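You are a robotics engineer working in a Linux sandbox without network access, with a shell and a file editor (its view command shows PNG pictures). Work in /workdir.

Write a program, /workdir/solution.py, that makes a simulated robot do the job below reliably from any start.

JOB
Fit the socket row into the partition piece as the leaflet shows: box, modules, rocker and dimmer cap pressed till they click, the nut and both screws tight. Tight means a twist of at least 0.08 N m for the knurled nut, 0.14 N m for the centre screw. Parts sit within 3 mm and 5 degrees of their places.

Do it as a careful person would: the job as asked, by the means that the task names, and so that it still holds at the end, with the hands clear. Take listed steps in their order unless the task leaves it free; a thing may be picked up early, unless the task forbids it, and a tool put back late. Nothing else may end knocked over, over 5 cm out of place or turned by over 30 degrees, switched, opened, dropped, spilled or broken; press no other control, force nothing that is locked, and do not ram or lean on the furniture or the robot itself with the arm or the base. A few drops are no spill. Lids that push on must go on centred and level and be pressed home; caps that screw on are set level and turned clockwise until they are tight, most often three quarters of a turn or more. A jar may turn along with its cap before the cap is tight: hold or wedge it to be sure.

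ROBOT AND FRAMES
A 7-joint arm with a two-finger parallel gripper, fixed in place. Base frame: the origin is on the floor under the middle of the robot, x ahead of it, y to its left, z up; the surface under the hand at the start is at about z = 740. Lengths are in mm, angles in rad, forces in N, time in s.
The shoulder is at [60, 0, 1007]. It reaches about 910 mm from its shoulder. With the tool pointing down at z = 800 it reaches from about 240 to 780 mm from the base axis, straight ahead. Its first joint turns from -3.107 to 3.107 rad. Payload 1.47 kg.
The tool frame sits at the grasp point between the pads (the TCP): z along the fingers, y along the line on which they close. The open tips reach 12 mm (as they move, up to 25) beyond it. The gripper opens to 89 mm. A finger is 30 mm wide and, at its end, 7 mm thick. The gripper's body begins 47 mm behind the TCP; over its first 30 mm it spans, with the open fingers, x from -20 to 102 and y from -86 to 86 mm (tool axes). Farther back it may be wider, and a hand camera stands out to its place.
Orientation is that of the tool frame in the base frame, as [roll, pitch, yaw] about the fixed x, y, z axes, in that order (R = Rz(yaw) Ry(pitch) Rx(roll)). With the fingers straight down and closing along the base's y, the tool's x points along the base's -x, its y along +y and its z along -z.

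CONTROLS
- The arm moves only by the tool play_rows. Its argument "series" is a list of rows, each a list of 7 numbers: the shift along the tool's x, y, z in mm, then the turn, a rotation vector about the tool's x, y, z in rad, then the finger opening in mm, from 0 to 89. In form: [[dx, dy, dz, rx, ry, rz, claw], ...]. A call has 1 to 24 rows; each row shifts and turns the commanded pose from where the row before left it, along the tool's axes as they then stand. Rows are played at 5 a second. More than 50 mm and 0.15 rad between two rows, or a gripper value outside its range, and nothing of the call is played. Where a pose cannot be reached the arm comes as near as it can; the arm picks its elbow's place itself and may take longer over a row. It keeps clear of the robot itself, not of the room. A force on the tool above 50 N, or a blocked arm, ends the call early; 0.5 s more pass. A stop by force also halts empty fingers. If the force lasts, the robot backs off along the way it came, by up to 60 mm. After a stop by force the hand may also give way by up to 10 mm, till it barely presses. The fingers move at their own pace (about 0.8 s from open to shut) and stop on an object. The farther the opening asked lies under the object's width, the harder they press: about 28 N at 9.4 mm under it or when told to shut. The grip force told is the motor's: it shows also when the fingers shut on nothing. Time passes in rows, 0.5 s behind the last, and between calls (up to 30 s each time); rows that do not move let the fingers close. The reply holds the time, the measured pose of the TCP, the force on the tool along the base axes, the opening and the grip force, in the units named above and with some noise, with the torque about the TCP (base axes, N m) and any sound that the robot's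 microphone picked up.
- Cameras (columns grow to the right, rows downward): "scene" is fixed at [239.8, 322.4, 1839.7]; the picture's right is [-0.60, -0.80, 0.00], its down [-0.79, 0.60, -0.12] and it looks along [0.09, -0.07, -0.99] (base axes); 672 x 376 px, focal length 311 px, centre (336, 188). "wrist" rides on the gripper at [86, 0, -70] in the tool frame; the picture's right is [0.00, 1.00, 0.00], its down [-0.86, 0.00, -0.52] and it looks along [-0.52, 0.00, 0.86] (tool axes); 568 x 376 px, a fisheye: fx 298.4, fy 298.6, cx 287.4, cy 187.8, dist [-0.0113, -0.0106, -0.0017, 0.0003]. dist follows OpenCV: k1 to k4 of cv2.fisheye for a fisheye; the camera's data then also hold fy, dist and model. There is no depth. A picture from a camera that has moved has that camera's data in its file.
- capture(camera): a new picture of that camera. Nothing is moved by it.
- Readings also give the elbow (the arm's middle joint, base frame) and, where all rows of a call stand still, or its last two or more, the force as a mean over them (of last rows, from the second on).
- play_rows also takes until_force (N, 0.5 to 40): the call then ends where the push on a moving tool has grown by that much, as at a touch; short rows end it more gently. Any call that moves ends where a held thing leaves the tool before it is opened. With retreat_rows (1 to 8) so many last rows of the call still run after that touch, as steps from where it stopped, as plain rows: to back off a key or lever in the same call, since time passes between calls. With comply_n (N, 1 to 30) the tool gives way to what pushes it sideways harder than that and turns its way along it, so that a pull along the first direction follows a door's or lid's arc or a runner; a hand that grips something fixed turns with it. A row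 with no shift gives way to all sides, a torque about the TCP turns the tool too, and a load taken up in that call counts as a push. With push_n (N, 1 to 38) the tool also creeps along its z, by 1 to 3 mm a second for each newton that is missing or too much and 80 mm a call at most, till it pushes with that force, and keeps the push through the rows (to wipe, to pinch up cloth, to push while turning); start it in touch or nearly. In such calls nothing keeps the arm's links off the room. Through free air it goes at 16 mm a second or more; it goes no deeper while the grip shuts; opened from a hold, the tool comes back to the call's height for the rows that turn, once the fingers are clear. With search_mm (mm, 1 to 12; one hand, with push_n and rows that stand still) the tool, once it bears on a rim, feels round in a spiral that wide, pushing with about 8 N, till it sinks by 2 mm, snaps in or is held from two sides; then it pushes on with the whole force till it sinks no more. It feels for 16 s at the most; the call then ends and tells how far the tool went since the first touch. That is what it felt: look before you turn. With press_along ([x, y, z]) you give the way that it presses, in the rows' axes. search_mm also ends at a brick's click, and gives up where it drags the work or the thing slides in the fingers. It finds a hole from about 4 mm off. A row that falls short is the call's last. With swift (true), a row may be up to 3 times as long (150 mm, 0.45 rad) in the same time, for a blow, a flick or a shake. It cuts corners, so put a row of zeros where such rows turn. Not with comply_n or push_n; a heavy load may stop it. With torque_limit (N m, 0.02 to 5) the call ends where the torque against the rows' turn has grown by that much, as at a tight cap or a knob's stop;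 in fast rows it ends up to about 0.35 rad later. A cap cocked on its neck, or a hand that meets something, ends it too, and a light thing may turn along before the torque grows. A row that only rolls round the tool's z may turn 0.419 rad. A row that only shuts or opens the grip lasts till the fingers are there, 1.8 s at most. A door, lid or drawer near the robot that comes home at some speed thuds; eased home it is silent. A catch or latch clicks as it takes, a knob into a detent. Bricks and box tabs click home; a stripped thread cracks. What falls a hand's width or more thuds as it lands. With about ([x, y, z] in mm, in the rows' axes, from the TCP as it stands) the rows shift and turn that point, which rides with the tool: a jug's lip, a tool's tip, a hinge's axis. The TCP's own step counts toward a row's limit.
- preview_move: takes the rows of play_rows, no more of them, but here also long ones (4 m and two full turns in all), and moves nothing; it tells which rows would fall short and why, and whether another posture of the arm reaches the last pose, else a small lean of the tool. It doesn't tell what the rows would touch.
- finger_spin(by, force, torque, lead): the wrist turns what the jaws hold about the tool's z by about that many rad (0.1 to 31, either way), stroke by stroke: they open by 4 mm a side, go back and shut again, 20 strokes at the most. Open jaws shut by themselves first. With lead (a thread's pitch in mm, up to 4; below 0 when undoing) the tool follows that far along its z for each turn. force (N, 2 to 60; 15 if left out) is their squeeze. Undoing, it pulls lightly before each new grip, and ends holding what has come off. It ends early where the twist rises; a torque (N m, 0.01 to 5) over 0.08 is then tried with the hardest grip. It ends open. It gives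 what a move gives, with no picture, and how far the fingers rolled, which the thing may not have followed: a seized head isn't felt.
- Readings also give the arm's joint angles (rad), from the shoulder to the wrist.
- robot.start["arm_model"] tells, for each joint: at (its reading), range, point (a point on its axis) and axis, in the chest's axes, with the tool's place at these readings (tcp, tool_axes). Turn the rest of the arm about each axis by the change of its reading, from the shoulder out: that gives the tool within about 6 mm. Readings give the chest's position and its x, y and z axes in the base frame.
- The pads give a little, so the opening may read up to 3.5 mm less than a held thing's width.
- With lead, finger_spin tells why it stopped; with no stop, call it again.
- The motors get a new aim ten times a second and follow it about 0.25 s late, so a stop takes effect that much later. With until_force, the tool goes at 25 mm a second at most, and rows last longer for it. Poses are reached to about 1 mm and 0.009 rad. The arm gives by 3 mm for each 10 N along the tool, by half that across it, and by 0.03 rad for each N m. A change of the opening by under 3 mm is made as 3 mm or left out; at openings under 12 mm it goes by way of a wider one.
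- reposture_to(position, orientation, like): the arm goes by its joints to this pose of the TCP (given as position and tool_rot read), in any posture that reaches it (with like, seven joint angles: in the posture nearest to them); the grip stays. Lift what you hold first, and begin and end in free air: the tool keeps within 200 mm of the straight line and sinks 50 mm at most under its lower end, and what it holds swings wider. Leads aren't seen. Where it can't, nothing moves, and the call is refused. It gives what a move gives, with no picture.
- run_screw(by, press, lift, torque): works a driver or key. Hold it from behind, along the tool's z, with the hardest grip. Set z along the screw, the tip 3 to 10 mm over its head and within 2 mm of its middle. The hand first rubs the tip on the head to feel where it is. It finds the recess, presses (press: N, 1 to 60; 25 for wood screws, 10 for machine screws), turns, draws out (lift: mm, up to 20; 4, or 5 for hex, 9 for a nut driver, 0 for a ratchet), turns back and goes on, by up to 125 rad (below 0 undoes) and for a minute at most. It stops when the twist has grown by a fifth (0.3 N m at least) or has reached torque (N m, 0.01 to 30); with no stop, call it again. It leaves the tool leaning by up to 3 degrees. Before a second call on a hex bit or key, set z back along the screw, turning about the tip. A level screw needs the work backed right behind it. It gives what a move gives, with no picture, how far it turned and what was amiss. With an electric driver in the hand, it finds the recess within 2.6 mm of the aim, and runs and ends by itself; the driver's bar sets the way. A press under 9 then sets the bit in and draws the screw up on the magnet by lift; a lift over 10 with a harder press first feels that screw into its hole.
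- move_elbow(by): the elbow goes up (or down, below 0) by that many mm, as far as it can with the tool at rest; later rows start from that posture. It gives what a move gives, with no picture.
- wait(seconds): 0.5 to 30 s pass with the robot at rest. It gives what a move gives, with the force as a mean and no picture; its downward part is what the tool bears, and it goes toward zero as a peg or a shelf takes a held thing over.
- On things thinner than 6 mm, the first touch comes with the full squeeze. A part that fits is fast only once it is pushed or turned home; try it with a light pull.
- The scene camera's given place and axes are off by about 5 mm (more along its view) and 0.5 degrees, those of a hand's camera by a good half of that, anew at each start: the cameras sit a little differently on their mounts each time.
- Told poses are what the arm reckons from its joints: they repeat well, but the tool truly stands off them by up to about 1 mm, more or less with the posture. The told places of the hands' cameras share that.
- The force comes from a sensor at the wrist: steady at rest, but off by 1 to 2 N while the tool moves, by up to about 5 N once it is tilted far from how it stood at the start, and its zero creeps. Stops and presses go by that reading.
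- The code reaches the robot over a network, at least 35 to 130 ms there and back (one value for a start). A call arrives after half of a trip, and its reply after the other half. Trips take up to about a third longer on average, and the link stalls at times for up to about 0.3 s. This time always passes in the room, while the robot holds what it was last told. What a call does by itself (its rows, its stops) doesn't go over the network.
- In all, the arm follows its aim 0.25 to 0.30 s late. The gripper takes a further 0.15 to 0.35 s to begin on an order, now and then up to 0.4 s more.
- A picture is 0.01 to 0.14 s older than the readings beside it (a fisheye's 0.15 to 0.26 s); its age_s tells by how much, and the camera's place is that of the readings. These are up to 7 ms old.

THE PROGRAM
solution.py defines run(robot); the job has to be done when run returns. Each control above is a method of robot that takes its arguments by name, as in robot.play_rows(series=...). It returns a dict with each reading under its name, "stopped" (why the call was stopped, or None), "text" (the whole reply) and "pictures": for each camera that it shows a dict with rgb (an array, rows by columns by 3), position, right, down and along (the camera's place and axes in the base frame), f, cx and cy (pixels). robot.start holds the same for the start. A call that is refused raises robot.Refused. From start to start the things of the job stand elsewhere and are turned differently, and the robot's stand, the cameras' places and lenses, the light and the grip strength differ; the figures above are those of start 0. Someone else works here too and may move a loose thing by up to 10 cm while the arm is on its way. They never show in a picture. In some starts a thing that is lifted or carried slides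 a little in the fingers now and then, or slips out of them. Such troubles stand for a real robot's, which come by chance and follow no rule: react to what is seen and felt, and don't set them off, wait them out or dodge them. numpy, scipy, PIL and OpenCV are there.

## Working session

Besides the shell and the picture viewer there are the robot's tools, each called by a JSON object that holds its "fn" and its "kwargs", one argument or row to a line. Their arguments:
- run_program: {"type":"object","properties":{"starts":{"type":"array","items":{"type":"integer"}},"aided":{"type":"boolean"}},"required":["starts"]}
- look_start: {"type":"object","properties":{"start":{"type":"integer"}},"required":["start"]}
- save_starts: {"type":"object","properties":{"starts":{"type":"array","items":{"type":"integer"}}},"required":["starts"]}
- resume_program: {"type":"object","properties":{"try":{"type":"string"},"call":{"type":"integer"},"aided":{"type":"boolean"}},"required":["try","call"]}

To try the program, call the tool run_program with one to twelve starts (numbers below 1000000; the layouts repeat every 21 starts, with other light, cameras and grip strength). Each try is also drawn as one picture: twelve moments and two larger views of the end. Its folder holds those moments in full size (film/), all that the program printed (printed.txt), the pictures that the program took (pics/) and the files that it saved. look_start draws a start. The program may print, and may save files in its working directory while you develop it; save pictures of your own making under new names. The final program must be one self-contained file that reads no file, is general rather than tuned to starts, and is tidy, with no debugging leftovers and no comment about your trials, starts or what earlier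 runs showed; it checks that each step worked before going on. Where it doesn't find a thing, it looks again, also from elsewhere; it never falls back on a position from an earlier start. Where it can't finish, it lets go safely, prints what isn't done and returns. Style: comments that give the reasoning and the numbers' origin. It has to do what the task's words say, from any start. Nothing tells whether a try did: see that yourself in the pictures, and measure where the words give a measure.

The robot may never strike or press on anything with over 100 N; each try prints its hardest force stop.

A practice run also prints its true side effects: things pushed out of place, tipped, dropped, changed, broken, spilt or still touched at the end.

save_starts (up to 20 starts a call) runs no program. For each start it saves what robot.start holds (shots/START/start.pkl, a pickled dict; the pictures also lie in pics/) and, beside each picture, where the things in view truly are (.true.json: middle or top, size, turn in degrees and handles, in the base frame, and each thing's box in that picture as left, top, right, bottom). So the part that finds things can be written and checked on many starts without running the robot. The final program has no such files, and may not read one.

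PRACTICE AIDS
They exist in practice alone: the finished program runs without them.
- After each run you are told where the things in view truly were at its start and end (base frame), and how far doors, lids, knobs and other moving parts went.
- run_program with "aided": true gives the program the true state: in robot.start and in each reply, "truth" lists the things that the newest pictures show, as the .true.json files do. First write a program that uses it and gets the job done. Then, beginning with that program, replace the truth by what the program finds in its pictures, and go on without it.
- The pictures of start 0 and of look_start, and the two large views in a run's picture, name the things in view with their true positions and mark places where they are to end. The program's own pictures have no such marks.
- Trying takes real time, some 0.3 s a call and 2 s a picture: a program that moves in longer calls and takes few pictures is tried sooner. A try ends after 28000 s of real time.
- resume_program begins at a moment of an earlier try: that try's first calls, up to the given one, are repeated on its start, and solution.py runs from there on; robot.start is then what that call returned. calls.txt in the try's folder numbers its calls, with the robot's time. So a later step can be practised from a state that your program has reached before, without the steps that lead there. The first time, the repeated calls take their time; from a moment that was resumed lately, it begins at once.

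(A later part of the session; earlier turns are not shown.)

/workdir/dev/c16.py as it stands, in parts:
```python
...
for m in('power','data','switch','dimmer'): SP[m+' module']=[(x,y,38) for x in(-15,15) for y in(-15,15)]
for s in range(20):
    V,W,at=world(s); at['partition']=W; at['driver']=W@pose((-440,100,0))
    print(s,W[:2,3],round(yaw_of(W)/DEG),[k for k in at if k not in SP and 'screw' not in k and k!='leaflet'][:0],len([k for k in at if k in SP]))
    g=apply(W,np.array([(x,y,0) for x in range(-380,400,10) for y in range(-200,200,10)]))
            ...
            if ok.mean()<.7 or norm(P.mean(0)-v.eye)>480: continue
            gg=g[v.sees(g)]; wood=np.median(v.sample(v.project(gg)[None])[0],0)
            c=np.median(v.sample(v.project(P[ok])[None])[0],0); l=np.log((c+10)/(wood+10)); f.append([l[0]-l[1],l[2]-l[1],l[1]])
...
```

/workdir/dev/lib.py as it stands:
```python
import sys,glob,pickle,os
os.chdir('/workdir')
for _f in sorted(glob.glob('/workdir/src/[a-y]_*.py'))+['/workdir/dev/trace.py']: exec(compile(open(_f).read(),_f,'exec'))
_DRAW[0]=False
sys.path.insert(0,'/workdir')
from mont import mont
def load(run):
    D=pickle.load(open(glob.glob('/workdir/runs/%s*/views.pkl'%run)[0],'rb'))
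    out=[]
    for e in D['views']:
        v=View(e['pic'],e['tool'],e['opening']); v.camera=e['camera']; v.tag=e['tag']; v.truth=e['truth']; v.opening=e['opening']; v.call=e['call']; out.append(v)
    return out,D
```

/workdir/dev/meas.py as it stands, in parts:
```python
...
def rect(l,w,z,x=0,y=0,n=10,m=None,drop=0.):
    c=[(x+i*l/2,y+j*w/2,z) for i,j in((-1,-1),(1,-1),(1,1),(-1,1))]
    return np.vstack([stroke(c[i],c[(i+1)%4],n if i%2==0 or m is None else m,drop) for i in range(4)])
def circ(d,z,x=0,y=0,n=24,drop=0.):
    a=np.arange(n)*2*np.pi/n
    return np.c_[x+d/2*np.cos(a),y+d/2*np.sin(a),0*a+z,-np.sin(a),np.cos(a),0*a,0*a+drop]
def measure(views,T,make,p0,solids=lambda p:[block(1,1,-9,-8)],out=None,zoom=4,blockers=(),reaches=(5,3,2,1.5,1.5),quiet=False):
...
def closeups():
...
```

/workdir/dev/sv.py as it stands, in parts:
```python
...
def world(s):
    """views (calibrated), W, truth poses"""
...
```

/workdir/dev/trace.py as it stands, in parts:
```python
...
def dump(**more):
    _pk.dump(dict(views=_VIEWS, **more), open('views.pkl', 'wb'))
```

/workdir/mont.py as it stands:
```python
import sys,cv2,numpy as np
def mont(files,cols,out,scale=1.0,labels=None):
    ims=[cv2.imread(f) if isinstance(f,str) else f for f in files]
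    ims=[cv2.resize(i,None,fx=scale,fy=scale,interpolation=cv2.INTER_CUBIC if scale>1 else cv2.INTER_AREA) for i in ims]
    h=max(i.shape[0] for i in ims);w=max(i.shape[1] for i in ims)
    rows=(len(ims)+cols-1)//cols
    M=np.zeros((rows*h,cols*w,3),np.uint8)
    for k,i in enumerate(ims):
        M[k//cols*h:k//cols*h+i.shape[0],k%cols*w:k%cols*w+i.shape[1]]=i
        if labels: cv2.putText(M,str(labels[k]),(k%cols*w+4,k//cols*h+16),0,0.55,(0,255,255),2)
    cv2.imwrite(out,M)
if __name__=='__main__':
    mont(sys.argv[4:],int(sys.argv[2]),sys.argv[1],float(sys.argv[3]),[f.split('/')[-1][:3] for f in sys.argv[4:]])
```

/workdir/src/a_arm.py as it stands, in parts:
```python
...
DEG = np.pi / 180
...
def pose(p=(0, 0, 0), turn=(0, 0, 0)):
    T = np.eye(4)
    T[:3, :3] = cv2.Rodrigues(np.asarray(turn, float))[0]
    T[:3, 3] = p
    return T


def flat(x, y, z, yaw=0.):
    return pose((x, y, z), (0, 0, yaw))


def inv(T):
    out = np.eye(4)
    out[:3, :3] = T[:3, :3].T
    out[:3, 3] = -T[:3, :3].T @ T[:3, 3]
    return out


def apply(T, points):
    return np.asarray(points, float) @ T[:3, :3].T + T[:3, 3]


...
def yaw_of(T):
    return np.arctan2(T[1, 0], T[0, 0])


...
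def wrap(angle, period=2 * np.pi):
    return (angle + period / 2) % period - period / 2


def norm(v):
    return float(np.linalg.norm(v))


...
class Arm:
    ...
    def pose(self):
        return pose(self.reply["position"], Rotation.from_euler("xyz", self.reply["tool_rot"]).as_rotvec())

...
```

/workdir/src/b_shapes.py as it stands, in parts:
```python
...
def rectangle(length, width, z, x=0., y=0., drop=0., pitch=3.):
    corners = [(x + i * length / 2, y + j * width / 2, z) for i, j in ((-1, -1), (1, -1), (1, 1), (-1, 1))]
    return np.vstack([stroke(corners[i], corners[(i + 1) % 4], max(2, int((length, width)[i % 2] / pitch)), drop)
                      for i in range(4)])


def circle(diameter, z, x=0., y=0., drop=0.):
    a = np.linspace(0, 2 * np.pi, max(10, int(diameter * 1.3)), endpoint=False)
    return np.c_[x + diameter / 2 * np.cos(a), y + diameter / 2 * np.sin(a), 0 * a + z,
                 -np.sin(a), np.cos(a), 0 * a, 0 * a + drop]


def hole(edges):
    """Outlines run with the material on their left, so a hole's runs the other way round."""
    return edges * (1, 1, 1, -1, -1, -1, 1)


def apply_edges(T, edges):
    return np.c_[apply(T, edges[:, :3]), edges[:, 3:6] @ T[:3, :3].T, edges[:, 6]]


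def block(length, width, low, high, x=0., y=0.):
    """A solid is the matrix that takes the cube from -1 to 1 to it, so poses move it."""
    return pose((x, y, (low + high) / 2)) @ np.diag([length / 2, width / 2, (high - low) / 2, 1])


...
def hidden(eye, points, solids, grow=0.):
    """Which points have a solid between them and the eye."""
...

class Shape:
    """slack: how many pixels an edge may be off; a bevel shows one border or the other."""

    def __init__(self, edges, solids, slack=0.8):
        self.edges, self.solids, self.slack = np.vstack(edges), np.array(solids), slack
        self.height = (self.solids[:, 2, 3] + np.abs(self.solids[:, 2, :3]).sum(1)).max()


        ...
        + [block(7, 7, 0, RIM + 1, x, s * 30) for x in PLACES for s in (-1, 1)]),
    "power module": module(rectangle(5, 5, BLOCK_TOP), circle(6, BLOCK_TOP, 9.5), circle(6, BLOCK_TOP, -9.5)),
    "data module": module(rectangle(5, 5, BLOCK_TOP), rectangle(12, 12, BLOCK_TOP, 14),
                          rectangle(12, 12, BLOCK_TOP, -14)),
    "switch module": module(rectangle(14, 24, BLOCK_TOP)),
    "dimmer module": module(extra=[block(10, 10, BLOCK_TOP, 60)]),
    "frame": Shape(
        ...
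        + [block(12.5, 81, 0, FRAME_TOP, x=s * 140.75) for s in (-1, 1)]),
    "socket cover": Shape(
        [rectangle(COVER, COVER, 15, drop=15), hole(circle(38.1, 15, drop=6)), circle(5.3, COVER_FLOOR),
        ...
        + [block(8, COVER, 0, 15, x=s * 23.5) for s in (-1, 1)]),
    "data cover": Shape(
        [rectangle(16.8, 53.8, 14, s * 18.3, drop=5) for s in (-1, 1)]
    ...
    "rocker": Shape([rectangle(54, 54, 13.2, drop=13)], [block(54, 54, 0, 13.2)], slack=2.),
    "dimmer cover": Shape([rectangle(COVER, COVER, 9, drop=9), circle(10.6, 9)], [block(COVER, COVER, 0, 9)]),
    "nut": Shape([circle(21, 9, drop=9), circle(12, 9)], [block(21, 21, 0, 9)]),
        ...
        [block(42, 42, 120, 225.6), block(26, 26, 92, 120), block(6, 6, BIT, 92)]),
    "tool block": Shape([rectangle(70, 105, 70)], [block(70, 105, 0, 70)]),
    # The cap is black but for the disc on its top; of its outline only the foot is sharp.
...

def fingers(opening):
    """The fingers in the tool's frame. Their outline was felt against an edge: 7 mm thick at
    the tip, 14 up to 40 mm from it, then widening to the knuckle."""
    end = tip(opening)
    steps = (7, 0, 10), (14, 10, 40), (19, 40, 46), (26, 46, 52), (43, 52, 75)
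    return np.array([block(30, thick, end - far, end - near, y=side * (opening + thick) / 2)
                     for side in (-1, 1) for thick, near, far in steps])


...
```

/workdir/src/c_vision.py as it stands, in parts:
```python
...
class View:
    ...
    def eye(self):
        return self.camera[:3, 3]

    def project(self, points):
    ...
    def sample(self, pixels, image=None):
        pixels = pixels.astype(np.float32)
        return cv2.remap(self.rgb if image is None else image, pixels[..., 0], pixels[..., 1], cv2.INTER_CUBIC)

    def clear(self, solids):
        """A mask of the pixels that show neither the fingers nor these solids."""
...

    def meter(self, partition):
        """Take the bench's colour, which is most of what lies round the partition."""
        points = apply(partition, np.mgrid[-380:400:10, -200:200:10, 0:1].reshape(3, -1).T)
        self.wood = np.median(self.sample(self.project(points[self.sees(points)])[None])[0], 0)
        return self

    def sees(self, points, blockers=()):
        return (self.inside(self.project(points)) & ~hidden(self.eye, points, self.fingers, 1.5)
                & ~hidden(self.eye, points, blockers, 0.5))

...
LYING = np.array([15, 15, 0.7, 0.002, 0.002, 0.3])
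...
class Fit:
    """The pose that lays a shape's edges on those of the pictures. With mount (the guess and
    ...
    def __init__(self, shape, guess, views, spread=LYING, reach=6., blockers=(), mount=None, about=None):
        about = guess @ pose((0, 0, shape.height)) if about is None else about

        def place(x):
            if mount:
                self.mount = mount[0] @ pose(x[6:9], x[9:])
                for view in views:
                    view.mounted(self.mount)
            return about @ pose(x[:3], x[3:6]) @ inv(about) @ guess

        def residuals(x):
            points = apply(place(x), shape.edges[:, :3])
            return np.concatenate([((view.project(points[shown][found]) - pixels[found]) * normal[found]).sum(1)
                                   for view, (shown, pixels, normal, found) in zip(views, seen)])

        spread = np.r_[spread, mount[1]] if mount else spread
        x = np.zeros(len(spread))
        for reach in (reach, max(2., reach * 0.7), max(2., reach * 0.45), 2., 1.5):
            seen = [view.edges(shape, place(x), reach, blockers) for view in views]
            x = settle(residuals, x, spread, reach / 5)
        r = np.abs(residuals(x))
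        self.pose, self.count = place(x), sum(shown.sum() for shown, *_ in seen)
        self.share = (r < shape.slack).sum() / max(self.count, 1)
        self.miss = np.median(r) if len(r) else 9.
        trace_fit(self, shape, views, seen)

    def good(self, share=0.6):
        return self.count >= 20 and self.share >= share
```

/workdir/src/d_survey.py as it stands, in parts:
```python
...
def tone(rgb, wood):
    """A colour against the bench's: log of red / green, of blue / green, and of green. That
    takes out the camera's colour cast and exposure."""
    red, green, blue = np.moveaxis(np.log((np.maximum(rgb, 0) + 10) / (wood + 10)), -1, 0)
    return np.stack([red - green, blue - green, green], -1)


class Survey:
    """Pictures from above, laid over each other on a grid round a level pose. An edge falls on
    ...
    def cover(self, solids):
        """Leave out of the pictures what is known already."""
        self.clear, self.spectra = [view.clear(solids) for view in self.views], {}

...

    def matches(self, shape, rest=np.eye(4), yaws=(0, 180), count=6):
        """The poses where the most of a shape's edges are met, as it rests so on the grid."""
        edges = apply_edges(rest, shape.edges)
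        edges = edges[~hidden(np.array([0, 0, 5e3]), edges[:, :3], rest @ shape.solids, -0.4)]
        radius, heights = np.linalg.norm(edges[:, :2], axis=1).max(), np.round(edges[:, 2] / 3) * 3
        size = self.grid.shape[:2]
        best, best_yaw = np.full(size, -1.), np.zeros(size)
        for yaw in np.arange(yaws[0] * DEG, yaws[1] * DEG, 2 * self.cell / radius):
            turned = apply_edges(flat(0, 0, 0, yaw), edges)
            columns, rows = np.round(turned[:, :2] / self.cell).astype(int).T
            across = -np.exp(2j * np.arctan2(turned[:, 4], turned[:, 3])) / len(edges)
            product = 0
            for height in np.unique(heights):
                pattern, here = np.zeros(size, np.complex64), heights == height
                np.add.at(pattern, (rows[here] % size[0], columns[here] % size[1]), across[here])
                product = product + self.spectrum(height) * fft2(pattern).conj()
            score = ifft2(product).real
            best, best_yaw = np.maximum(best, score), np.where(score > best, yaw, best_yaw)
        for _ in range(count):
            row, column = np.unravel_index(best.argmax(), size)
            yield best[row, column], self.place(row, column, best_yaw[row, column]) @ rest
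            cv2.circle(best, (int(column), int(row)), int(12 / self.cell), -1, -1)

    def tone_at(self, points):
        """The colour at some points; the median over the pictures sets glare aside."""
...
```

View /workdir/v/s.png

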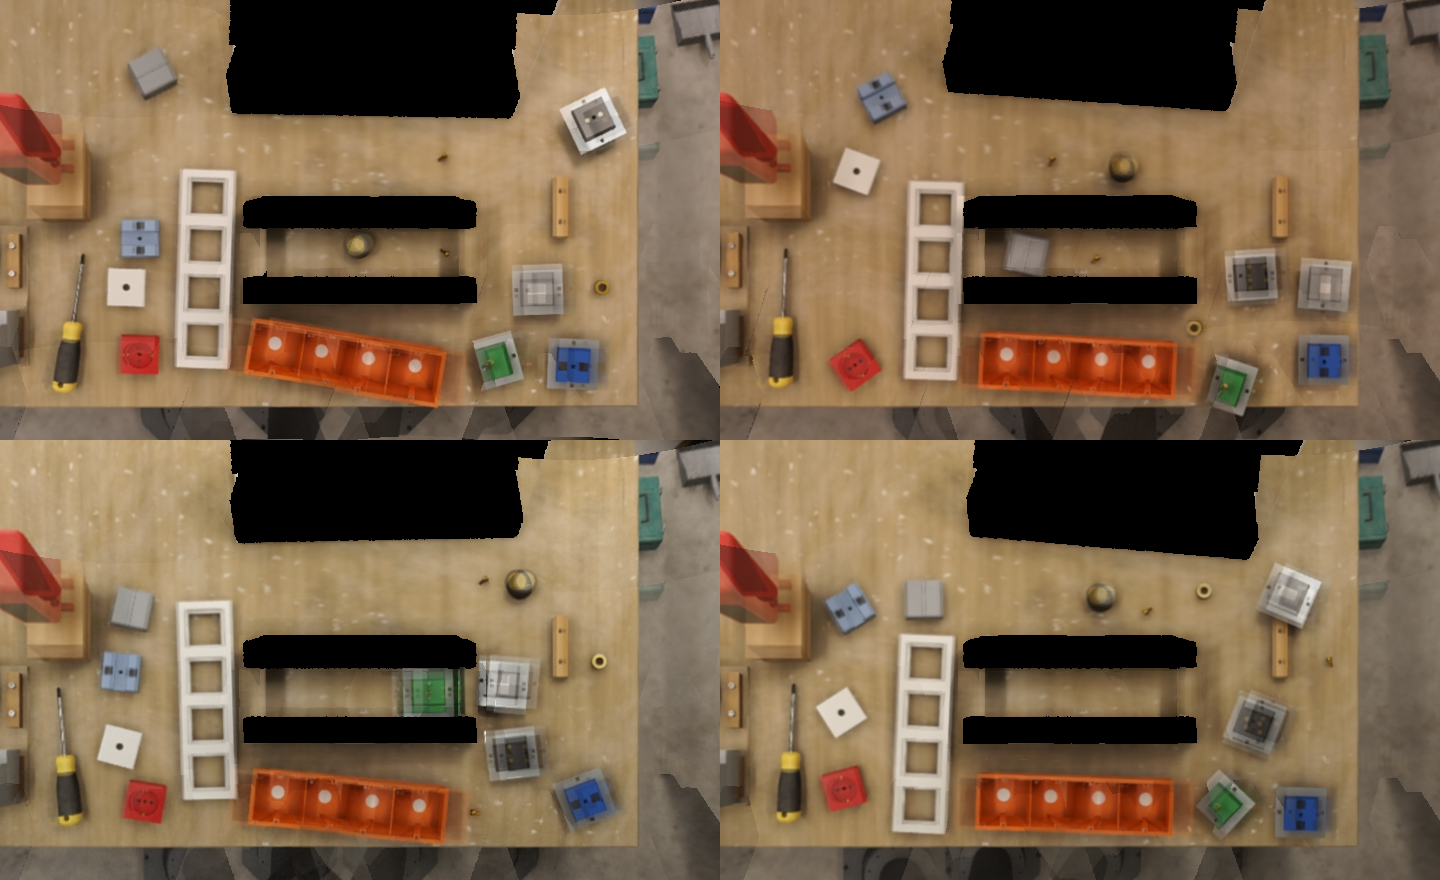

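```bash
cd /workdir; python3 - <<'E'
s=open('src/b_shapes.py').read()
a=s.index('class Shape:'); b=s.index('def fingers(opening):')
s=s[:a]+'''def spots(xs, ys, z):
    return np.array([(x, y, z) for x in xs for y in ys], float)


class Shape:
    """tone is the colour at the points of face, as tone() gives it. marks are dark points that
    tell a square part from itself turned by a quarter. slack is how many pixels an edge may be
    off: more on a bevel, which shows now one border, now the other."""

    def __init__(self, edges, solids, tone, face, marks=None, slack=0.8, turn=180):
        self.edges, self.solids, self.tone, self.face = np.vstack(edges), np.array(solids), np.array(tone), face
        self.marks, self.slack, self.turn = marks, slack, turn
        self.height = (self.solids[:, 2, 3] + np.abs(self.solids[:, 2, :3]).sum(1)).max()


PITCH = 71.                                  # from one place of the row to the next
PLACES = (np.arange(4) - 1.5) * PITCH
BOARD = 62.5                                 # the partition's top over the bench
SLOT = (282., 68.2)                          # its opening
PLATE, BLOCK_TOP, BLOCK = 28., 38., 46.      # a module's plate, and the block that stands on it
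RIM = 45.                                    # the box's rim over its bottom
FRAME_TOP, LEDGE = 12., 7.                   # the frame's face, and the ledge that bears the covers
COVER, COVER_FLOOR = 55., 9.                 # a cover's side, and the floor that bears its screw
LEANING = pose(turn=(57 * DEG, 0, 0))        # the leaflet's slope
BIT, DRIVER = 6., 225.6                      # the driver's tip and top over the bench when it is in its block
HEAD, SHANK, SCREW = 9., 10.5, 15.           # a screw: width of the head, length under it and in all
# A screw's frame is that of one lying on head and tip, with the head over the origin and the
# tip toward -x. This is where its tip then is, with z up its axis.
SCREW_TIP = pose((0, 0, 4.8), (0, 76.5 * DEG, 0)) @ pose((0, 0, -12.5))
WHITE, RED = (-0.05, 0.25, 0.39), (0.94, 0.18, -0.7)


def module(tone, *edges, extra=()):
    return Shape([rectangle(70, 70, PLATE), rectangle(BLOCK, BLOCK, PLATE), rectangle(42, 42, BLOCK_TOP, drop=-10),
                  rectangle(5, 5, PLATE, y=30), rectangle(5, 5, PLATE, y=-30), *edges],
                 [block(70, 70, PLATE - 1.5, PLATE), block(BLOCK, BLOCK, 0, PLATE + 6), block(42, 42, PLATE, BLOCK_TOP), *extra],
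                 tone, spots((-15, 15), (-15, 15), BLOCK_TOP), spots((-1, 1), (-31, -29, 29, 31), PLATE))


def corners(z, out=19):
    return spots((-out, out), (-out, out), z)


SHAPES = {
    "partition": Shape(
        [rectangle(340, 150, BOARD, drop=12, pitch=6), hole(rectangle(*SLOT, BOARD, drop=12, pitch=6))]
        + [circle(7.3, BOARD, x, y) for x in (-150, 0, 150) for y in (-60, 60)],
        [block(340, 41, BOARD - 12.5, BOARD, y=s * 54.6) for s in (-1, 1)]
        + [block(29, 150, BOARD - 12.5, BOARD, x=s * 155.5) for s in (-1, 1)]
        + [block(340, 34, 0, BOARD - 12.5, y=s * 57) for s in (-1, 1)],
        (-0.27, 0.17, 0.24), spots((-100, -50, 50, 100), (-55, 55), BOARD)),
    # The leaflet leans back from its front edge, which is its origin; the slab stands for its prop too.
    "leaflet": Shape(
        [apply_edges(LEANING, rectangle(420, 316, 0, y=158, pitch=6))],
        [LEANING @ block(420, 316, -60, 0, y=158), block(420, 90, 0, 160, y=150)],
        (-0.05, 0.22, -0.1), apply(LEANING, spots(range(-190, 191, 20), (8, 30, 60), 0)), slack=1.5, turn=360),
    # The driver as it stands in its block: the cross on its top and the black pads on two sides.
    "driver": Shape(
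        [rectangle(12, 2.7, DRIVER, pitch=1.5), rectangle(2.7, 12, DRIVER, pitch=1.5)]
        + [apply_edges(pose((0, s * 21.5, 163.7), (np.pi / 2, 0, 0)), rectangle(25.9, 64, 0, pitch=2)) for s in (-1, 1)],
        [block(42, 42, 120, DRIVER), block(26, 26, 92, 120), block(6, 6, BIT, 92)], RED, corners(DRIVER, 11)),
    # The block is as brown as the bench, so it is told by the driver that stands in it.
    "tool block": Shape(
        [rectangle(70, 105, 70), rectangle(12, 2.7, DRIVER, pitch=1), rectangle(2.7, 12, DRIVER, pitch=1)],
        [block(70, 105, 0, 70)], RED, corners(DRIVER, 11), slack=1.5),
    "box": Shape(
        [rectangle(286.6, 73.2, RIM, pitch=4), rectangle(276.4, 62.8, RIM, pitch=4)]
        + [circle(20, 3, x) for x in PLACES],
        [block(286, 5, 0, RIM, y=s * 34) for s in (-1, 1)] + [block(5, 73, 0, RIM, x=s * 140.7) for s in (-1, 1)]
        + [block(280, 66, 0, 2)] + [block(2, 64, 0, RIM - 3, x=x) for x in (-PITCH, 0, PITCH)]
        + [block(7, 7, 0, RIM + 1, x, s * 30) for x in PLACES for s in (-1, 1)],
        (0.86, -0.55, -0.86), spots(np.r_[PLACES - 18, PLACES + 18], (-12, 12), 3)),
    "frame": Shape(
        [rectangle(292.4, 79.4, FRAME_TOP, drop=-12, pitch=4)] + [rectangle(47, 47, LEDGE, x, pitch=4) for x in PLACES]
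        + [hole(rectangle(56, 56, FRAME_TOP, x, drop=5, pitch=4)) for x in PLACES],
        [block(294, 12.5, 0, FRAME_TOP, y=s * 34.25) for s in (-1, 1)]
        + [block(15, 81, 0, FRAME_TOP, x=x) for x in (-PITCH, 0, PITCH)]
        + [block(12.5, 81, 0, FRAME_TOP, x=s * 140.75) for s in (-1, 1)],
        WHITE, spots((-PITCH, 0, PITCH), (-20, 0, 20), FRAME_TOP)),
    "dimmer module": module((-0.8, -0.37, -0.13), extra=[block(10, 10, BLOCK_TOP, 60)]),
    "data module": module((-0.59, 0.91, -0.57), rectangle(5, 5, BLOCK_TOP), rectangle(12, 12, BLOCK_TOP, 14),
                          rectangle(12, 12, BLOCK_TOP, -14)),
    "power module": module((-0.04, 0.24, -0.85), rectangle(5, 5, BLOCK_TOP), circle(6, BLOCK_TOP, 9.5),
                           circle(6, BLOCK_TOP, -9.5)),
    "switch module": module((-0.06, 0.26, -0.08), rectangle(14, 24, BLOCK_TOP)),
    "socket cover": Shape(
        [rectangle(COVER, COVER, 15, drop=15), hole(circle(38.1, 15, drop=6)), circle(5.3, COVER_FLOOR),
         circle(5, COVER_FLOOR, 9.5), circle(5, COVER_FLOOR, -9.5)],
        [block(COVER, COVER, 0, COVER_FLOOR)] + [block(COVER, 8, 0, 15, y=s * 23.5) for s in (-1, 1)]
        + [block(8, COVER, 0, 15, x=s * 23.5) for s in (-1, 1)],
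        RED, corners(15, 21), spots((-10, -9, 9, 10), (-0.5, 0.5), COVER_FLOOR)),
    "data cover": Shape(
        [rectangle(16.8, 53.8, 14, s * 18.3, drop=5) for s in (-1, 1)]
        + [rectangle(12, 12, 14, s * 18, pitch=2) for s in (-1, 1)] + [circle(5.3, COVER_FLOOR)],
        [block(COVER, COVER, 0, COVER_FLOOR)] + [block(17.5, COVER, 0, 14, s * 18.75) for s in (-1, 1)],
        (-0.16, 0.41, 0.13), corners(14), spots((-20, -16, 16, 20), (-2, 2), 14)),
    "dimmer cover": Shape([rectangle(COVER, COVER, 9, drop=9), circle(10.6, 9)], [block(COVER, COVER, 0, 9)],
                          WHITE, corners(9), turn=90),
    "rocker": Shape([rectangle(54, 54, 13.2, drop=13)], [block(54, 54, 0, 13.2)], (-0.05, 0.27, 0.1), corners(13.2),
                    spots((-21, -16, -11, 11, 16, 21), np.arange(-2, 2.1, 0.5), 13.2), slack=2.),
    # The cap is black but for the disc on its top; of its outline only the foot is sharp.
    "cap": Shape([circle(25.8, 22), circle(36.4, 0)], [flat(0, 0, 0, a * DEG) @ block(35, 9.4, 0, 22) for a in range(0, 180, 30)],
                 (0.05, 0.08, -0.75), circle(31, 22)[:, :3], turn=0),
    "nut": Shape([circle(21, 9, drop=9), circle(12, 9)], [block(21, 21, 0, 9)], (0.12, -0.35, -0.1), circle(16.5, 9)[:, :3], turn=0),
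    # The wooden strip with two holes is only in the way.
    "strip": Shape([rectangle(18, 80, 14), circle(5, 14, y=20), circle(5, 14, y=-20)], [block(18, 80, 0, 14)],
                   (0.1, -0.1, 0.1), spots((-4, 4), (-32, 0, 32), 14), slack=1.5),
    "screw": Shape([circle(HEAD, 0)], [SCREW_TIP @ block(4.5, 4.5, 0, SHANK), SCREW_TIP @ block(HEAD, HEAD, SHANK, SCREW)],
                   None, None, turn=360),
}


'''+s[b:]
open('src/b_shapes.py','w').write(s)

s=open('src/c_vision.py').read()
s=s.replace("self.sample(self.project(points[self.sees(points)])[None])[0], 0)","self.sample(self.project(points[shown])[None])[0], 0) if shown.any() else np.ones(3)")
s=s.replace("        self.wood = np.median(","        shown = self.sees(points, partition @ SHAPES[\"partition\"].solids)\n        self.wood = np.median(")
open('src/c_vision.py','w').write(s)

s=open('src/d_survey.py').read()
s=s.replace("def matches(self, shape, rest=np.eye(4), yaws=(0, 180), count=6):","def matches(self, shape, rest=np.eye(4), count=8):")
s=s.replace('''        radius, heights = np.linalg.norm(edges[:, :2], axis=1).max(), np.round(edges[:, 2] / 3) * 3
''','''        # Each height costs a layer, so a slanting shape is sampled at its six fullest ones.
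        heights = np.round(edges[:, 2] / 3) * 3
        levels, counts = np.unique(heights, return_counts=True)
        taken = np.isin(heights, levels[np.argsort(-counts, kind="stable")[:6]])
        edges, heights = edges[taken], heights[taken]
        radius = np.linalg.norm(edges[:, :2], axis=1).max()
''')
s=s.replace("np.arange(yaws[0] * DEG, yaws[1] * DEG, 2 * self.cell / radius)","np.arange(0, shape.turn * DEG + 1e-3, 2 * self.cell / radius)")
s+='''
    def find(self, name, blockers=()):
        """Where a thing lies, or None. Edges propose places and the colour picks among them;
        brightness counts little, since it changes with glare and shade."""
        shape, found = SHAPES[name], []
        for score, T in self.matches(shape):
            off = norm((self.tone_at(apply(T, shape.face)) - shape.tone) * (1, 1, 0.4))
            found.append((score - off, score, off, T))
        merit, score, off, T = max(found, key=lambda candidate: candidate[0])
        near = sorted(self.views, key=lambda view: norm((view.eye - T[:3, 3]) * (1, 1, 0.5)))[:4]
        fit = Fit(shape, T, near, LYING * (1, 1, 1, 1, 1, shape.turn > 0), 4., blockers)
        say('find', name, 'merit %.2f score %.2f off %.2f' % (merit, score, off), 'share %.2f' % fit.share, fit.count, 'next %.2f' % sorted(c[0] for c in found)[-2], self.tone_at(apply(T, shape.face)))
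        return squared(shape, fit.pose, near, blockers) if merit > 0.15 and fit.good(0.45) else None


def squared(shape, T, views, blockers):
    """Of a pose and the same turned by a quarter, the one with the darker marks."""
    if shape.marks is None:
        return T
    poses, darker = (T, T @ flat(0, 0, 0, np.pi / 2)), 0
    for view in views:
        points = [apply(P, shape.marks) for P in poses]
        shown = [view.sees(p, blockers) & ~hidden(view.eye, p, T @ shape.solids, -0.4) for p in points]
        if min(s.mean() for s in shown) > 0.4:
            a, b = (np.log(view.sample(view.project(p[s])[None])[0].mean(1).clip(0) + 10) for p, s in zip(points, shown))
            # A thin line is met by only a few of the points.
            darker += (np.percentile(b, 12) - np.percentile(a, 12)) / norm(view.eye - T[:3, 3]) ** 2
    say('   squared', darker * 1e5)
    return poses[int(darker < 0)]
'''
open('src/d_survey.py','w').write(s)
E
cat > dev/c18.py <<'E'
from sv import *
import time
SAID=[]
def say(*a): SAID.append(' '.join(str(x) for x in a))
import lib; lib.say=say
for s in map(int,sys.argv[1:]):
    t=time.time(); V,W,at=world(s); V=[v.meter(W) for v in V[:8]]
    at['tool block']=W@pose((-440,100,0)); at['strip']=W@pose((320,60,0))
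    S=Survey(V,W@pose((0,50,0)),(540,330)); known={'partition':W}
    solids=lambda: np.concatenate([T@SHAPES[n].solids for n,T in known.items()])
    for group in (('leaflet','tool block'),('box','frame','dimmer module','data module','power module','switch module'),('socket cover','data cover','dimmer cover','rocker','cap','nut','strip')):
        S.cover(solids())
        for n in group:
            SAID.clear(); T=S.find(n,solids())
            if T is None: print(s,'MISS',*SAID); continue
            known[n]=T; d=inv(at[n])@T; p=SHAPES[n].turn
            if n=='tool block': known['driver']=T
            print(s,'%.1f %.1f'%(norm(d[:2,3]),abs(wrap(yaw_of(d),p*DEG)/DEG) if p else 0),*SAID)
    print('time',time.time()-t)
E
cd dev; python3 c18.py 9 11
```

```text
9 8.6 0.5 find leaflet merit 0.39 score 0.46 off 0.07 share 0.80 238 next 0.39 [-0.09  0.17 -0.05]
9 0.5 0.0 find tool block merit 0.43 score 0.48 off 0.05 share 0.86 520 next -0.51 [ 0.92  0.21 -0.61]
9 0.8 0.2 find box merit 0.63 score 0.82 off 0.19 share 0.99 656 next 0.42 [ 0.69 -0.49 -0.73]
9 0.4 0.2 find frame merit 0.80 score 0.89 off 0.09 share 0.95 1303 next 0.57 [-0.14  0.25  0.43]
9 MISS find dimmer module merit -0.04 score 0.45 off 0.48 share 0.61 214 next -0.12 [-0.48 -0.01 -0.04]
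9 0.3 0.3 find data module merit 0.68 score 0.75 off 0.07 share 0.99 370 next -0.03 [-0.66  0.9  -0.57]    squared 1.0708563
9 1.4 0.3 find power module merit 0.59 score 0.79 off 0.20 share 0.95 453 next 0.32 [-0.11  0.23 -0.38]    squared 1.5042062
9 0.9 0.0 find switch module merit 0.67 score 0.75 off 0.08 share 0.94 519 next 0.59 [-0.14  0.26 -0.07]    squared 2.476463
9 1.1 0.6 find socket cover merit 0.62 score 0.73 off 0.11 share 0.99 176 next -0.73 [ 0.83  0.2  -0.67]    squared 0.069910266
9 0.5 0.4 find data cover merit 0.73 score 0.83 off 0.10 share 1.00 434 next 0.37 [-0.26  0.4   0.19]    squared 1.8861861
9 0.4 0.5 find dimmer cover merit 0.86 score 0.96 off 0.10 share 0.97 245 next 0.51 [-0.15  0.26  0.45]
9 321.8 61.6 find rocker merit 0.74 score 0.91 off 0.17 share 0.95 206 next 0.66 [-0.14  0.26  0.45]    squared 0.002840007
9 MISS find cap merit 0.62 score 0.73 off 0.11 share 0.00 0 next 0.17 [-0.04  0.04 -0.64]
9 MISS find nut merit 0.66 score 0.82 off 0.16 share 0.00 0 next -0.35 [ 0.09 -0.46 -0.39]
9 840.0 0.8 find strip merit 0.51 score 0.57 off 0.06 share 0.96 252 next 0.39 [ 0.05 -0.11  0.03]
time 35.144591093063354
11 21.3 179.5 find leaflet merit 0.36 score 0.45 off 0.09 share 0.73 474 next 0.36 [-0.04  0.14 -0.18]
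11 0.2 0.0 find tool block merit 0.40 score 0.46 off 0.06 share 0.87 520 next -0.42 [ 0.9   0.17 -0.61]
11 1.5 0.5 find box merit 0.73 score 0.83 off 0.10 share 0.97 649 next 0.48 [ 0.76 -0.57 -0.8 ]
11 1.0 0.4 find frame merit 0.82 score 0.90 off 0.08 share 0.91 1168 next 0.59 [-0.13  0.25  0.45]
11 0.5 0.4 find dimmer module merit 0.36 score 0.57 off 0.21 share 0.98 261 next -0.16 [-0.68 -0.21  0.03]    squared 0.9312116
11 1.4 0.2 find data module merit 0.67 score 0.72 off 0.05 share 0.98 398 next -0.03 [-0.64  0.92 -0.62]    squared 1.0165055
11 1.4 0.4 find power module merit 0.73 score 0.80 off 0.07 share 1.00 504 next 0.26 [-0.11  0.26 -0.84]    squared 2.5180411
11 0.9 0.4 find switch module merit 0.64 score 0.73 off 0.08 share 0.96 481 next 0.43 [-0.13  0.27  0.04]    squared 3.5072975
11 1.4 0.2 find socket cover merit 0.58 score 0.68 off 0.10 share 1.00 167 next -0.67 [ 0.99  0.17 -0.92]    squared 0.2785737
11 1.1 0.2 find data cover merit 0.74 score 0.82 off 0.08 share 0.97 496 next 0.28 [-0.24  0.41  0.15]    squared 1.9188493
11 0.9 0.2 find dimmer cover merit 0.86 score 0.94 off 0.08 share 1.00 219 next 0.51 [-0.13  0.25  0.42]
11 205.4 87.1 find rocker merit 0.78 score 0.93 off 0.15 share 0.94 180 next 0.77 [-0.12  0.25  0.41]    squared 0.0032493675
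11 MISS find cap merit 0.07 score 0.41 off 0.34 share 0.00 0 next 0.05 [-0.02 -0.15 -0.15]
11 MISS find nut merit 0.75 score 0.91 off 0.16 share 0.00 0 next -0.24 [ 0.03 -0.35  0.23]
11 840.0 0.4 find strip merit 0.48 score 0.56 off 0.07 share 0.98 252 next 0.41 [ 0.05 -0.14  0.02]
time 35.862180948257446/workdir/src/c_vision.py:117: RuntimeWarning: invalid value encountered in divide
  x = x - spread * np.linalg.solve(J.T @ (J * weight[:, None]) + np.eye(len(x)), J.T @ (weight * r) + x / spread)
```

```bash
cd /workdir; python3 - <<'E'
s=open('src/b_shapes.py').read()
s=s.replace("marks=None, slack=0.8, turn=180):","marks=None, slack=0.8, turn=(0, 180)):")
s=s.replace("slack=1.5, turn=360),","slack=1.5, turn=(-45, 45)),").replace("turn=90)","turn=(0, 90))").replace("turn=0)","turn=(0, 0))").replace("None, None, turn=360)","None, None)")
s=s.replace('''Shape([circle(25.8, 22), circle(36.4, 0)], [flat(0, 0, 0, a * DEG) @ block(35, 9.4, 0, 22) for a in range(0, 180, 30)],
                 (0.05, 0.08, -0.75), circle(31, 22)[:, :3], turn=(0, 0))''','''Shape([circle(25.8, 22), circle(35.7, 20.5, drop=-20), circle(36.4, 0)],
                 [flat(0, 0, 0, a * DEG) @ block(35, 9.4, 0, 20.5) for a in range(0, 180, 30)] + [block(18, 18, 0, 22)],
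                 (0.05, 0.08, -0.75), circle(31, 22)[:, :3], slack=1.2, turn=(0, 0))''')
open('src/b_shapes.py','w').write(s)
s=open('src/c_vision.py').read()
a=s.index("        shown = self.sees(points, partition"); b=s.index("    def sees(")
s=s[:a]+'''        colours = self.sample(self.project(points)[None])[0, self.sees(points, partition @ SHAPES["partition"].solids)]
        self.wood = np.median(colours, 0) if len(colours) else np.ones(3)
        for _ in range(3 * (len(colours) > 20)):
            off = np.linalg.norm(tone(colours, self.wood) * (1, 1, 0.3), axis=1)
            self.wood = np.median(colours[off <= np.median(off)], 0)
        return self

'''+s[b:]
open('src/c_vision.py','w').write(s)
s=open('src/d_survey.py').read()
s=s.replace("np.arange(0, shape.turn * DEG + 1e-3, 2 * self.cell / radius)","np.arange(shape.turn[0] * DEG, shape.turn[1] * DEG + 1e-3, 2 * self.cell / radius)")
s=s.replace("LYING * (1, 1, 1, 1, 1, shape.turn > 0), 4., blockers)","LYING, 4 * shape.slack + 1, blockers)")
open('src/d_survey.py','w').write(s)
s=open('src/c_vision.py').read()
s=s.replace('''        spread = np.r_[spread, mount[1]] if mount else spread
''','''        spread = np.r_[spread, mount[1] if mount else []]
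        if shape.turn == (0, 0) and spread[5] > 0.1:
            spread[5] = 1e-4        # a round part shows no turn
''')
open('src/c_vision.py','w').write(s)
s=open('dev/c16.py').read()
a=s.index("SP={"); b=s.index("for s in range(20)")
s=s[:a]+"SP={n:sh.face for n,sh in SHAPES.items() if n!='screw'}\n"+s[b:]
s=s.replace("at['driver']=W@pose((-440,100,0))","at['driver']=W@pose((-440,100,0)); at['strip']=W@pose((320,60,0)); [v.meter(W) for v in V]")
s=s.replace("    print(s,W","    if 0: print(s,W").replace("gg=g[v.sees(g)]; wood=np.median(v.sample(v.project(gg)[None])[0],0)","wood=v.wood")
open('dev/c16.py','w').write(s)
E
cd dev; python3 c16.py
```

```text
partition      20 [-0.34  0.19  0.24] [-0.35  0.17  0.22] [-0.33  0.2   0.28]
leaflet        20 [-0.08  0.2  -0.01] [-0.1   0.17 -0.07] [-0.08  0.21  0.02]
driver         20 [ 0.89  0.19 -0.66] [ 0.86  0.16 -0.72] [ 0.93  0.21 -0.59]
tool block     16 [ 0.89  0.18 -0.65] [ 0.84  0.16 -0.71] [ 0.92  0.22 -0.61]
box            20 [ 0.79 -0.53 -0.88] [ 0.65 -0.64 -1.04] [ 0.83 -0.33 -0.71]
frame          20 [-0.12  0.27  0.38] [-0.13  0.25  0.35] [-0.04  0.29  0.48]
dimmer module  20 [-0.86 -0.35 -0.14] [-0.97 -0.43 -0.21] [-0.57 -0.14  0.06]
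data module    20 [-0.64  0.93 -0.59] [-0.68  0.75 -0.74] [-0.44  0.97 -0.25]
power module   20 [-0.11  0.27 -0.85] [-0.12  0.24 -1.13] [-0.09  0.29 -0.39]
switch module  20 [-0.13  0.28 -0.08] [-0.13  0.26 -0.28] [-0.12  0.29  0.06]
socket cover   20 [ 0.86  0.21 -0.71] [ 0.69  0.16 -1.07] [ 1.07  0.23 -0.51]
data cover     20 [-0.24  0.43  0.13] [-0.25  0.38  0.06] [-0.22  0.45  0.24]
dimmer cover   20 [-0.12  0.27  0.4 ] [-0.14  0.25  0.33] [-0.09  0.29  0.43]
rocker         20 [-0.13  0.29  0.1 ] [-0.14  0.27 -0.04] [-0.12  0.3   0.18]
cap            20 [-0.03  0.1  -0.63] [-0.05  0.05 -1.14] [-0.    0.18 -0.35]
nut            20 [ 0.05 -0.34  0.01] [-0.05 -0.45 -0.73] [ 0.15 -0.05  0.3 ]
strip          20 [ 0.01  0.   -0.16] [-0.01 -0.02 -0.64] [ 0.05  0.08 -0.1 ]
```

```bash
cd /workdir; python3 - <<'E'
s=open('src/b_shapes.py').read()
for a,b in [("WHITE, RED = (-0.05, 0.25, 0.39), (0.94, 0.18, -0.7)","WHITE, RED = (-0.12, 0.27, 0.39), (0.87, 0.2, -0.7)"),("(-0.27, 0.17, 0.24)","(-0.34, 0.19, 0.24)"),("(-0.05, 0.22, -0.1)","(-0.08, 0.2, 0)"),("(0.86, -0.55, -0.86)","(0.77, -0.5, -0.87)"),("(-0.8, -0.37, -0.13)","(-0.8, -0.3, -0.1)"),("(-0.59, 0.91, -0.57)","(-0.6, 0.9, -0.55)"),("(-0.04, 0.24, -0.85)","(-0.11, 0.27, -0.8)"),("(-0.06, 0.26, -0.08)","(-0.13, 0.28, -0.08)"),("(-0.16, 0.41, 0.13)","(-0.24, 0.43, 0.13)"),("(-0.05, 0.27, 0.1)","(-0.13, 0.29, 0.1)"),("(0.05, 0.08, -0.75)","(-0.03, 0.1, -0.7)"),("(0.12, -0.35, -0.1)","(0.05, -0.3, -0.1)"),("(0.1, -0.1, 0.1)","(0.05, -0.1, 0.1)")]:
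    assert a in s,a; s=s.replace(a,b)
open('src/b_shapes.py','w').write(s)
E
cat > dev/c18.py <<'E'
from sv import *
import time
SAID=[]
def say(*a): SAID.append(' '.join(str(x) for x in a))
import lib; lib.say=say
for s in map(int,sys.argv[1:]):
    t=time.time(); V,W,at=world(s); V=[v.meter(W) for v in V]
    at['tool block']=W@pose((-440,100,0)); at['strip']=W@pose((301,70,0))
    S=Survey(V,W@pose((-20,50,0)),(480,330)); known={'partition':W}
    solids=lambda: np.concatenate([T@SHAPES[n].solids for n,T in known.items()])
    for n in SHAPES:
        if n in('partition','driver','screw'): continue
        S.cover(solids())
        SAID.clear(); T=S.find(n,solids())
        if T is None: print(s,'MISS',*SAID); continue
        known[n]=T; d=inv(at[n])@T; p=SHAPES[n].turn[1]
        if n=='tool block': known['driver']=T
        print(s,'%.1f %.1f'%(norm(d[:2,3]),abs(wrap(yaw_of(d),p*DEG)/DEG) if p else 0),*SAID)
    pickle.dump(known,open('/workdir/dev/known%d.pkl'%s,'wb'))
    print('time',time.time()-t)
E
cd dev; export OMP_NUM_THREADS=1; (python3 c18.py 0 1 2 3 4 5 6 7 8 9 > /tmp/a.txt & python3 c18.py 10 11 12 13 14 15 16 17 18 19 > /tmp/b.txt; wait); cat > sum18.py <<'E'
import re,collections,numpy as np
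D=collections.defaultdict(list)
for l in open('/tmp/a.txt').readlines()+open('/tmp/b.txt').readlines():
    if 'MISS' in l: print(l.strip()); continue
    m=re.match(r'(\d+) (\S+) (\S+) find (.*) merit (\S+) score (\S+) off (\S+) share (\S+) \d+ next (\S+)',l)
    if not m: continue
    v=[float(m[i]) for i in(2,3,5,6,7,8)]; q=re.search(r'squared (\S+)',l); v.append(float(q[1]) if q else 9)
    if v[0]>3 or v[1]>3: print(l.strip())
    D[m[4]].append(v)
print('err yaw merit score off share sq')
for n,v in D.items(): v=np.array(v); v[:,6]=abs(v[:,6]); print('%-14s'%n,len(v),np.round(np.median(v,0),2),np.round(np.r_[v.max(0)[:2],v.min(0)[2:4],v.max(0)[4],v.min(0)[5:]],2))
E
python3 sum18.py; tail -1 /tmp/a.txt
```

```text
0 8.5 0.1 find leaflet merit 0.42 score 0.44 off 0.02 share 0.87 305 next 0.41 [-0.09  0.2  -0.04]
0 5.4 2.6 find strip merit 0.52 score 0.54 off 0.02 share 0.49 242 next 0.24 [ 0.07 -0.11  0.07]
1 5.6 0.6 find strip merit 0.45 score 0.48 off 0.03 share 0.78 259 next 0.33 [ 0.07 -0.12  0.05]
2 5.1 0.3 find leaflet merit 0.43 score 0.44 off 0.02 share 0.97 287 next 0.42 [-0.09  0.19 -0.03]
2 3.5 0.4 find strip merit 0.39 score 0.44 off 0.05 share 0.71 252 next 0.37 [ 0.08 -0.13  0.01]
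3 8.2 0.0 find leaflet merit 0.42 score 0.44 off 0.02 share 0.86 281 next 0.41 [-0.09  0.19 -0.04]
3 6.6 0.1 find strip merit 0.42 score 0.46 off 0.04 share 0.71 252 next 0.22 [ 0.07 -0.12  0.03]
4 5.5 0.1 find strip merit 0.41 score 0.45 off 0.04 share 0.60 238 next 0.29 [ 0.08 -0.13  0.04]
5 7.1 0.3 find leaflet merit 0.40 score 0.43 off 0.03 share 0.92 286 next 0.27 [-0.08  0.19 -0.07]
5 8.5 0.1 find strip merit 0.41 score 0.44 off 0.03 share 0.65 252 next -0.12 [ 0.07 -0.12  0.08]
6 4.2 0.0 find leaflet merit 0.39 score 0.44 off 0.05 share 0.94 287 next 0.38 [-0.09  0.19 -0.12]
6 8.1 0.3 find strip merit 0.38 score 0.43 off 0.05 share 0.62 252 next 0.18 [ 0.08 -0.13  0.02]
7 451.7 4.1 find leaflet merit 0.31 score 0.47 off 0.17 share 0.66 267 next 0.30 [ 0.    0.06 -0.06]
7 MISS find box merit -0.77 score 0.24 off 1.01 share 0.39 727 next -0.81 [-0.    0.04  0.02]
7 7.9 1.2 find strip merit 0.28 score 0.35 off 0.07 share 0.62 216 next 0.14 [ 0.09 -0.14  0.  ]
8 5.4 2.2 find strip merit 0.41 score 0.46 off 0.04 share 0.60 247 next 0.30 [ 0.08 -0.13  0.06]
9 5.3 0.5 find leaflet merit 0.42 score 0.46 off 0.04 share 0.92 281 next 0.42 [-0.1   0.17 -0.05]
9 6.6 0.1 find strip merit 0.41 score 0.46 off 0.04 share 0.55 252 next 0.23 [ 0.06 -0.13  0.04]
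10 11.2 0.3 find leaflet merit 0.40 score 0.42 off 0.02 share 0.80 316 next 0.40 [-0.09  0.19 -0.04]
10 5.0 0.2 find strip merit 0.42 score 0.45 off 0.03 share 0.65 219 next 0.24 [ 0.06 -0.12  0.06]
11 3.9 0.5 find leaflet merit 0.43 score 0.45 off 0.01 share 0.95 276 next 0.43 [-0.09  0.19  0.01]
11 6.5 0.4 find strip merit 0.41 score 0.45 off 0.04 share 0.66 252 next 0.32 [ 0.07 -0.13  0.05]
12 6.1 0.1 find strip merit 0.45 score 0.49 off 0.04 share 0.71 217 next 0.23 [ 0.07 -0.13  0.05]
13 5.4 0.1 find strip merit 0.42 score 0.46 off 0.04 share 0.76 252 next 0.23 [ 0.07 -0.13  0.04]
14 6.8 0.3 find leaflet merit 0.38 score 0.42 off 0.04 share 0.84 232 next 0.38 [-0.09  0.18 -0.07]
14 MISS find tool block merit -0.55 score 0.38 off 0.94 share 0.61 323 next -0.60 [-0.    0.   -0.01]
14 6.1 0.1 find strip merit 0.42 score 0.47 off 0.05 share 0.57 316 next 0.28 [ 0.06 -0.14  0.05]
15 4.6 0.2 find leaflet merit 0.43 score 0.44 off 0.01 share 0.95 284 next 0.29 [-0.09  0.2  -0.03]
15 8.1 0.5 find strip merit 0.40 score 0.45 off 0.05 share 0.63 252 next 0.19 [ 0.08 -0.12  0.01]
16 416.2 3.1 find leaflet merit 0.30 score 0.47 off 0.18 share 0.59 261 next 0.28 [-0.01  0.05 -0.13]
16 MISS find box merit -0.71 score 0.28 off 1.00 share 0.55 557 next -0.74 [-0.01  0.05 -0.16]
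16 72.5 0.4 find frame merit 0.47 score 0.48 off 0.01 share 0.61 772 next 0.39 [-0.12  0.27  0.41]
16 4.7 0.0 find strip merit 0.46 score 0.49 off 0.03 share 0.55 233 next 0.32 [ 0.07 -0.13  0.09]
17 8.3 0.0 find strip merit 0.44 score 0.48 off 0.03 share 0.56 252 next 0.20 [ 0.07 -0.13  0.07]
18 8.2 0.1 find leaflet merit 0.43 score 0.44 off 0.02 share 0.93 282 next 0.42 [-0.09  0.19 -0.03]
18 5.4 0.9 find strip merit 0.42 score 0.45 off 0.03 share 0.59 238 next 0.17 [ 0.06 -0.12  0.04]
19 7.2 0.4 find leaflet merit 0.40 score 0.42 off 0.01 share 0.90 344 next 0.38 [-0.09  0.19 -0.02]
19 5.0 0.0 find strip merit 0.39 score 0.42 off 0.03 share 0.63 223 next 0.28 [ 0.08 -0.12  0.08]
err yaw merit score off share sq
leaflet        20 [5.2  0.3  0.42 0.44 0.02 0.9  9.  ] [4.517e+02 4.100e+00 3.000e-01 4.200e-01 1.800e-01 5.900e-01 9.000e+00]
tool block     19 [0.6  0.1  0.41 0.45 0.04 0.87 9.  ] [1.4  0.2  0.35 0.39 0.06 0.84 9.  ]
box            18 [1.05 0.2  0.76 0.84 0.07 0.99 9.  ] [2.3  0.5  0.7  0.8  0.14 0.95 9.  ]
frame          20 [1.1  0.25 0.87 0.88 0.01 0.9  9.  ] [72.5   0.6   0.47  0.48  0.08  0.61  9.  ]
dimmer module  20 [0.95 0.25 0.59 0.74 0.17 0.94 1.72] [1.7  0.6  0.35 0.61 0.37 0.84 0.58]
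data module    20 [1.1  0.2  0.64 0.7  0.08 0.96 0.67] [2.3  0.6  0.42 0.52 0.25 0.81 0.15]
power module   20 [1.15 0.2  0.78 0.8  0.04 0.98 2.67] [2.6  0.4  0.62 0.74 0.17 0.88 1.22]
switch module  20 [1.05 0.2  0.72 0.75 0.02 0.95 1.89] [2.6  0.6  0.5  0.58 0.08 0.88 0.31]
socket cover   20 [1.3  0.25 0.63 0.7  0.06 0.98 0.37] [2.3  0.6  0.36 0.62 0.33 0.95 0.07]
data cover     20 [1.2  0.2  0.75 0.78 0.02 0.98 1.53] [2.5  0.5  0.64 0.69 0.05 0.89 0.98]
dimmer cover   20 [1.   0.3  0.93 0.95 0.01 0.98 9.  ] [2.4  0.5  0.88 0.89 0.04 0.87 9.  ]
rocker         20 [1.2  0.25 0.76 0.76 0.01 1.   0.17] [2.   1.1  0.63 0.66 0.07 0.99 0.05]
cap            20 [1.05 0.   0.65 0.7  0.06 1.   9.  ] [2.7  0.   0.42 0.63 0.21 0.91 9.  ]
nut            20 [1.05 0.   0.74 0.84 0.11 0.96 9.  ] [2.7  0.   0.35 0.66 0.31 0.58 9.  ]
strip          20 [5.85 0.15 0.42 0.46 0.04 0.62 9.  ] [8.5  2.6  0.28 0.35 0.07 0.49 9.  ]
time 38.41568994522095
```

```bash
cd /workdir; cat > dev/m8.py <<'E'
from meas import *
G,TR=closeups()
out=[]
W=pickle.load(open('dev/cal10.pkl','rb'))[0]
T=pickle.load(open('dev/known10.pkl','rb'))['strip']; print((inv(W)@T)[:3,3])
V=G['holder']
T,p=measure(V,T,lambda l,w,z,h,d:[rect(l,w,z,n=5,m=20),circ(d,z,0,h,10),circ(d,z,0,-h,10)],dict(l=21,w=90,z=14,h=22,d=5),out=out,reaches=(8,6,4,3,2,1.5))
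print((inv(W)@T)[:3,3])
mont(out,3,'v/s.png')
E
cd dev; python3 m8.py
```

```text
[301.6   65.07   0.05]Traceback (most recent call last):
  File "/workdir/dev/m8.py", line 7, in <module>
    T,p=measure(V,T,lambda l,w,z,h,d:[rect(l,w,z,n=5,m=20),circ(d,z,0,h,10),circ(d,z,0,-h,10)],dict(l=21,w=90,z=14,h=22,d=5),out=out,reaches=(8,6,4,3,2,1.5))
        ~~~~~~~^^^^^^^^^^^^^^^^^^^^^^^^^^^^^^^^^^^^^^^^^^^^^^^^^^^^^^^^^^^^^^^^^^^^^^^^^^^^^^^^^^^^^^^^^^^^^^^^^^^^^^^^^^^^^^^^^^^^^^^^^^^^^^^^^^^^^^^^^^^^^^
  File "/workdir/dev/meas.py", line 15, in measure
    sh=Shape(make(**P(x)),solids(P(x))); seen=[v.edges(sh,Tx(x),reach,blockers) for v in views]
TypeError: Shape.__init__() missing 2 required positional arguments: 'tone' and 'face'
```

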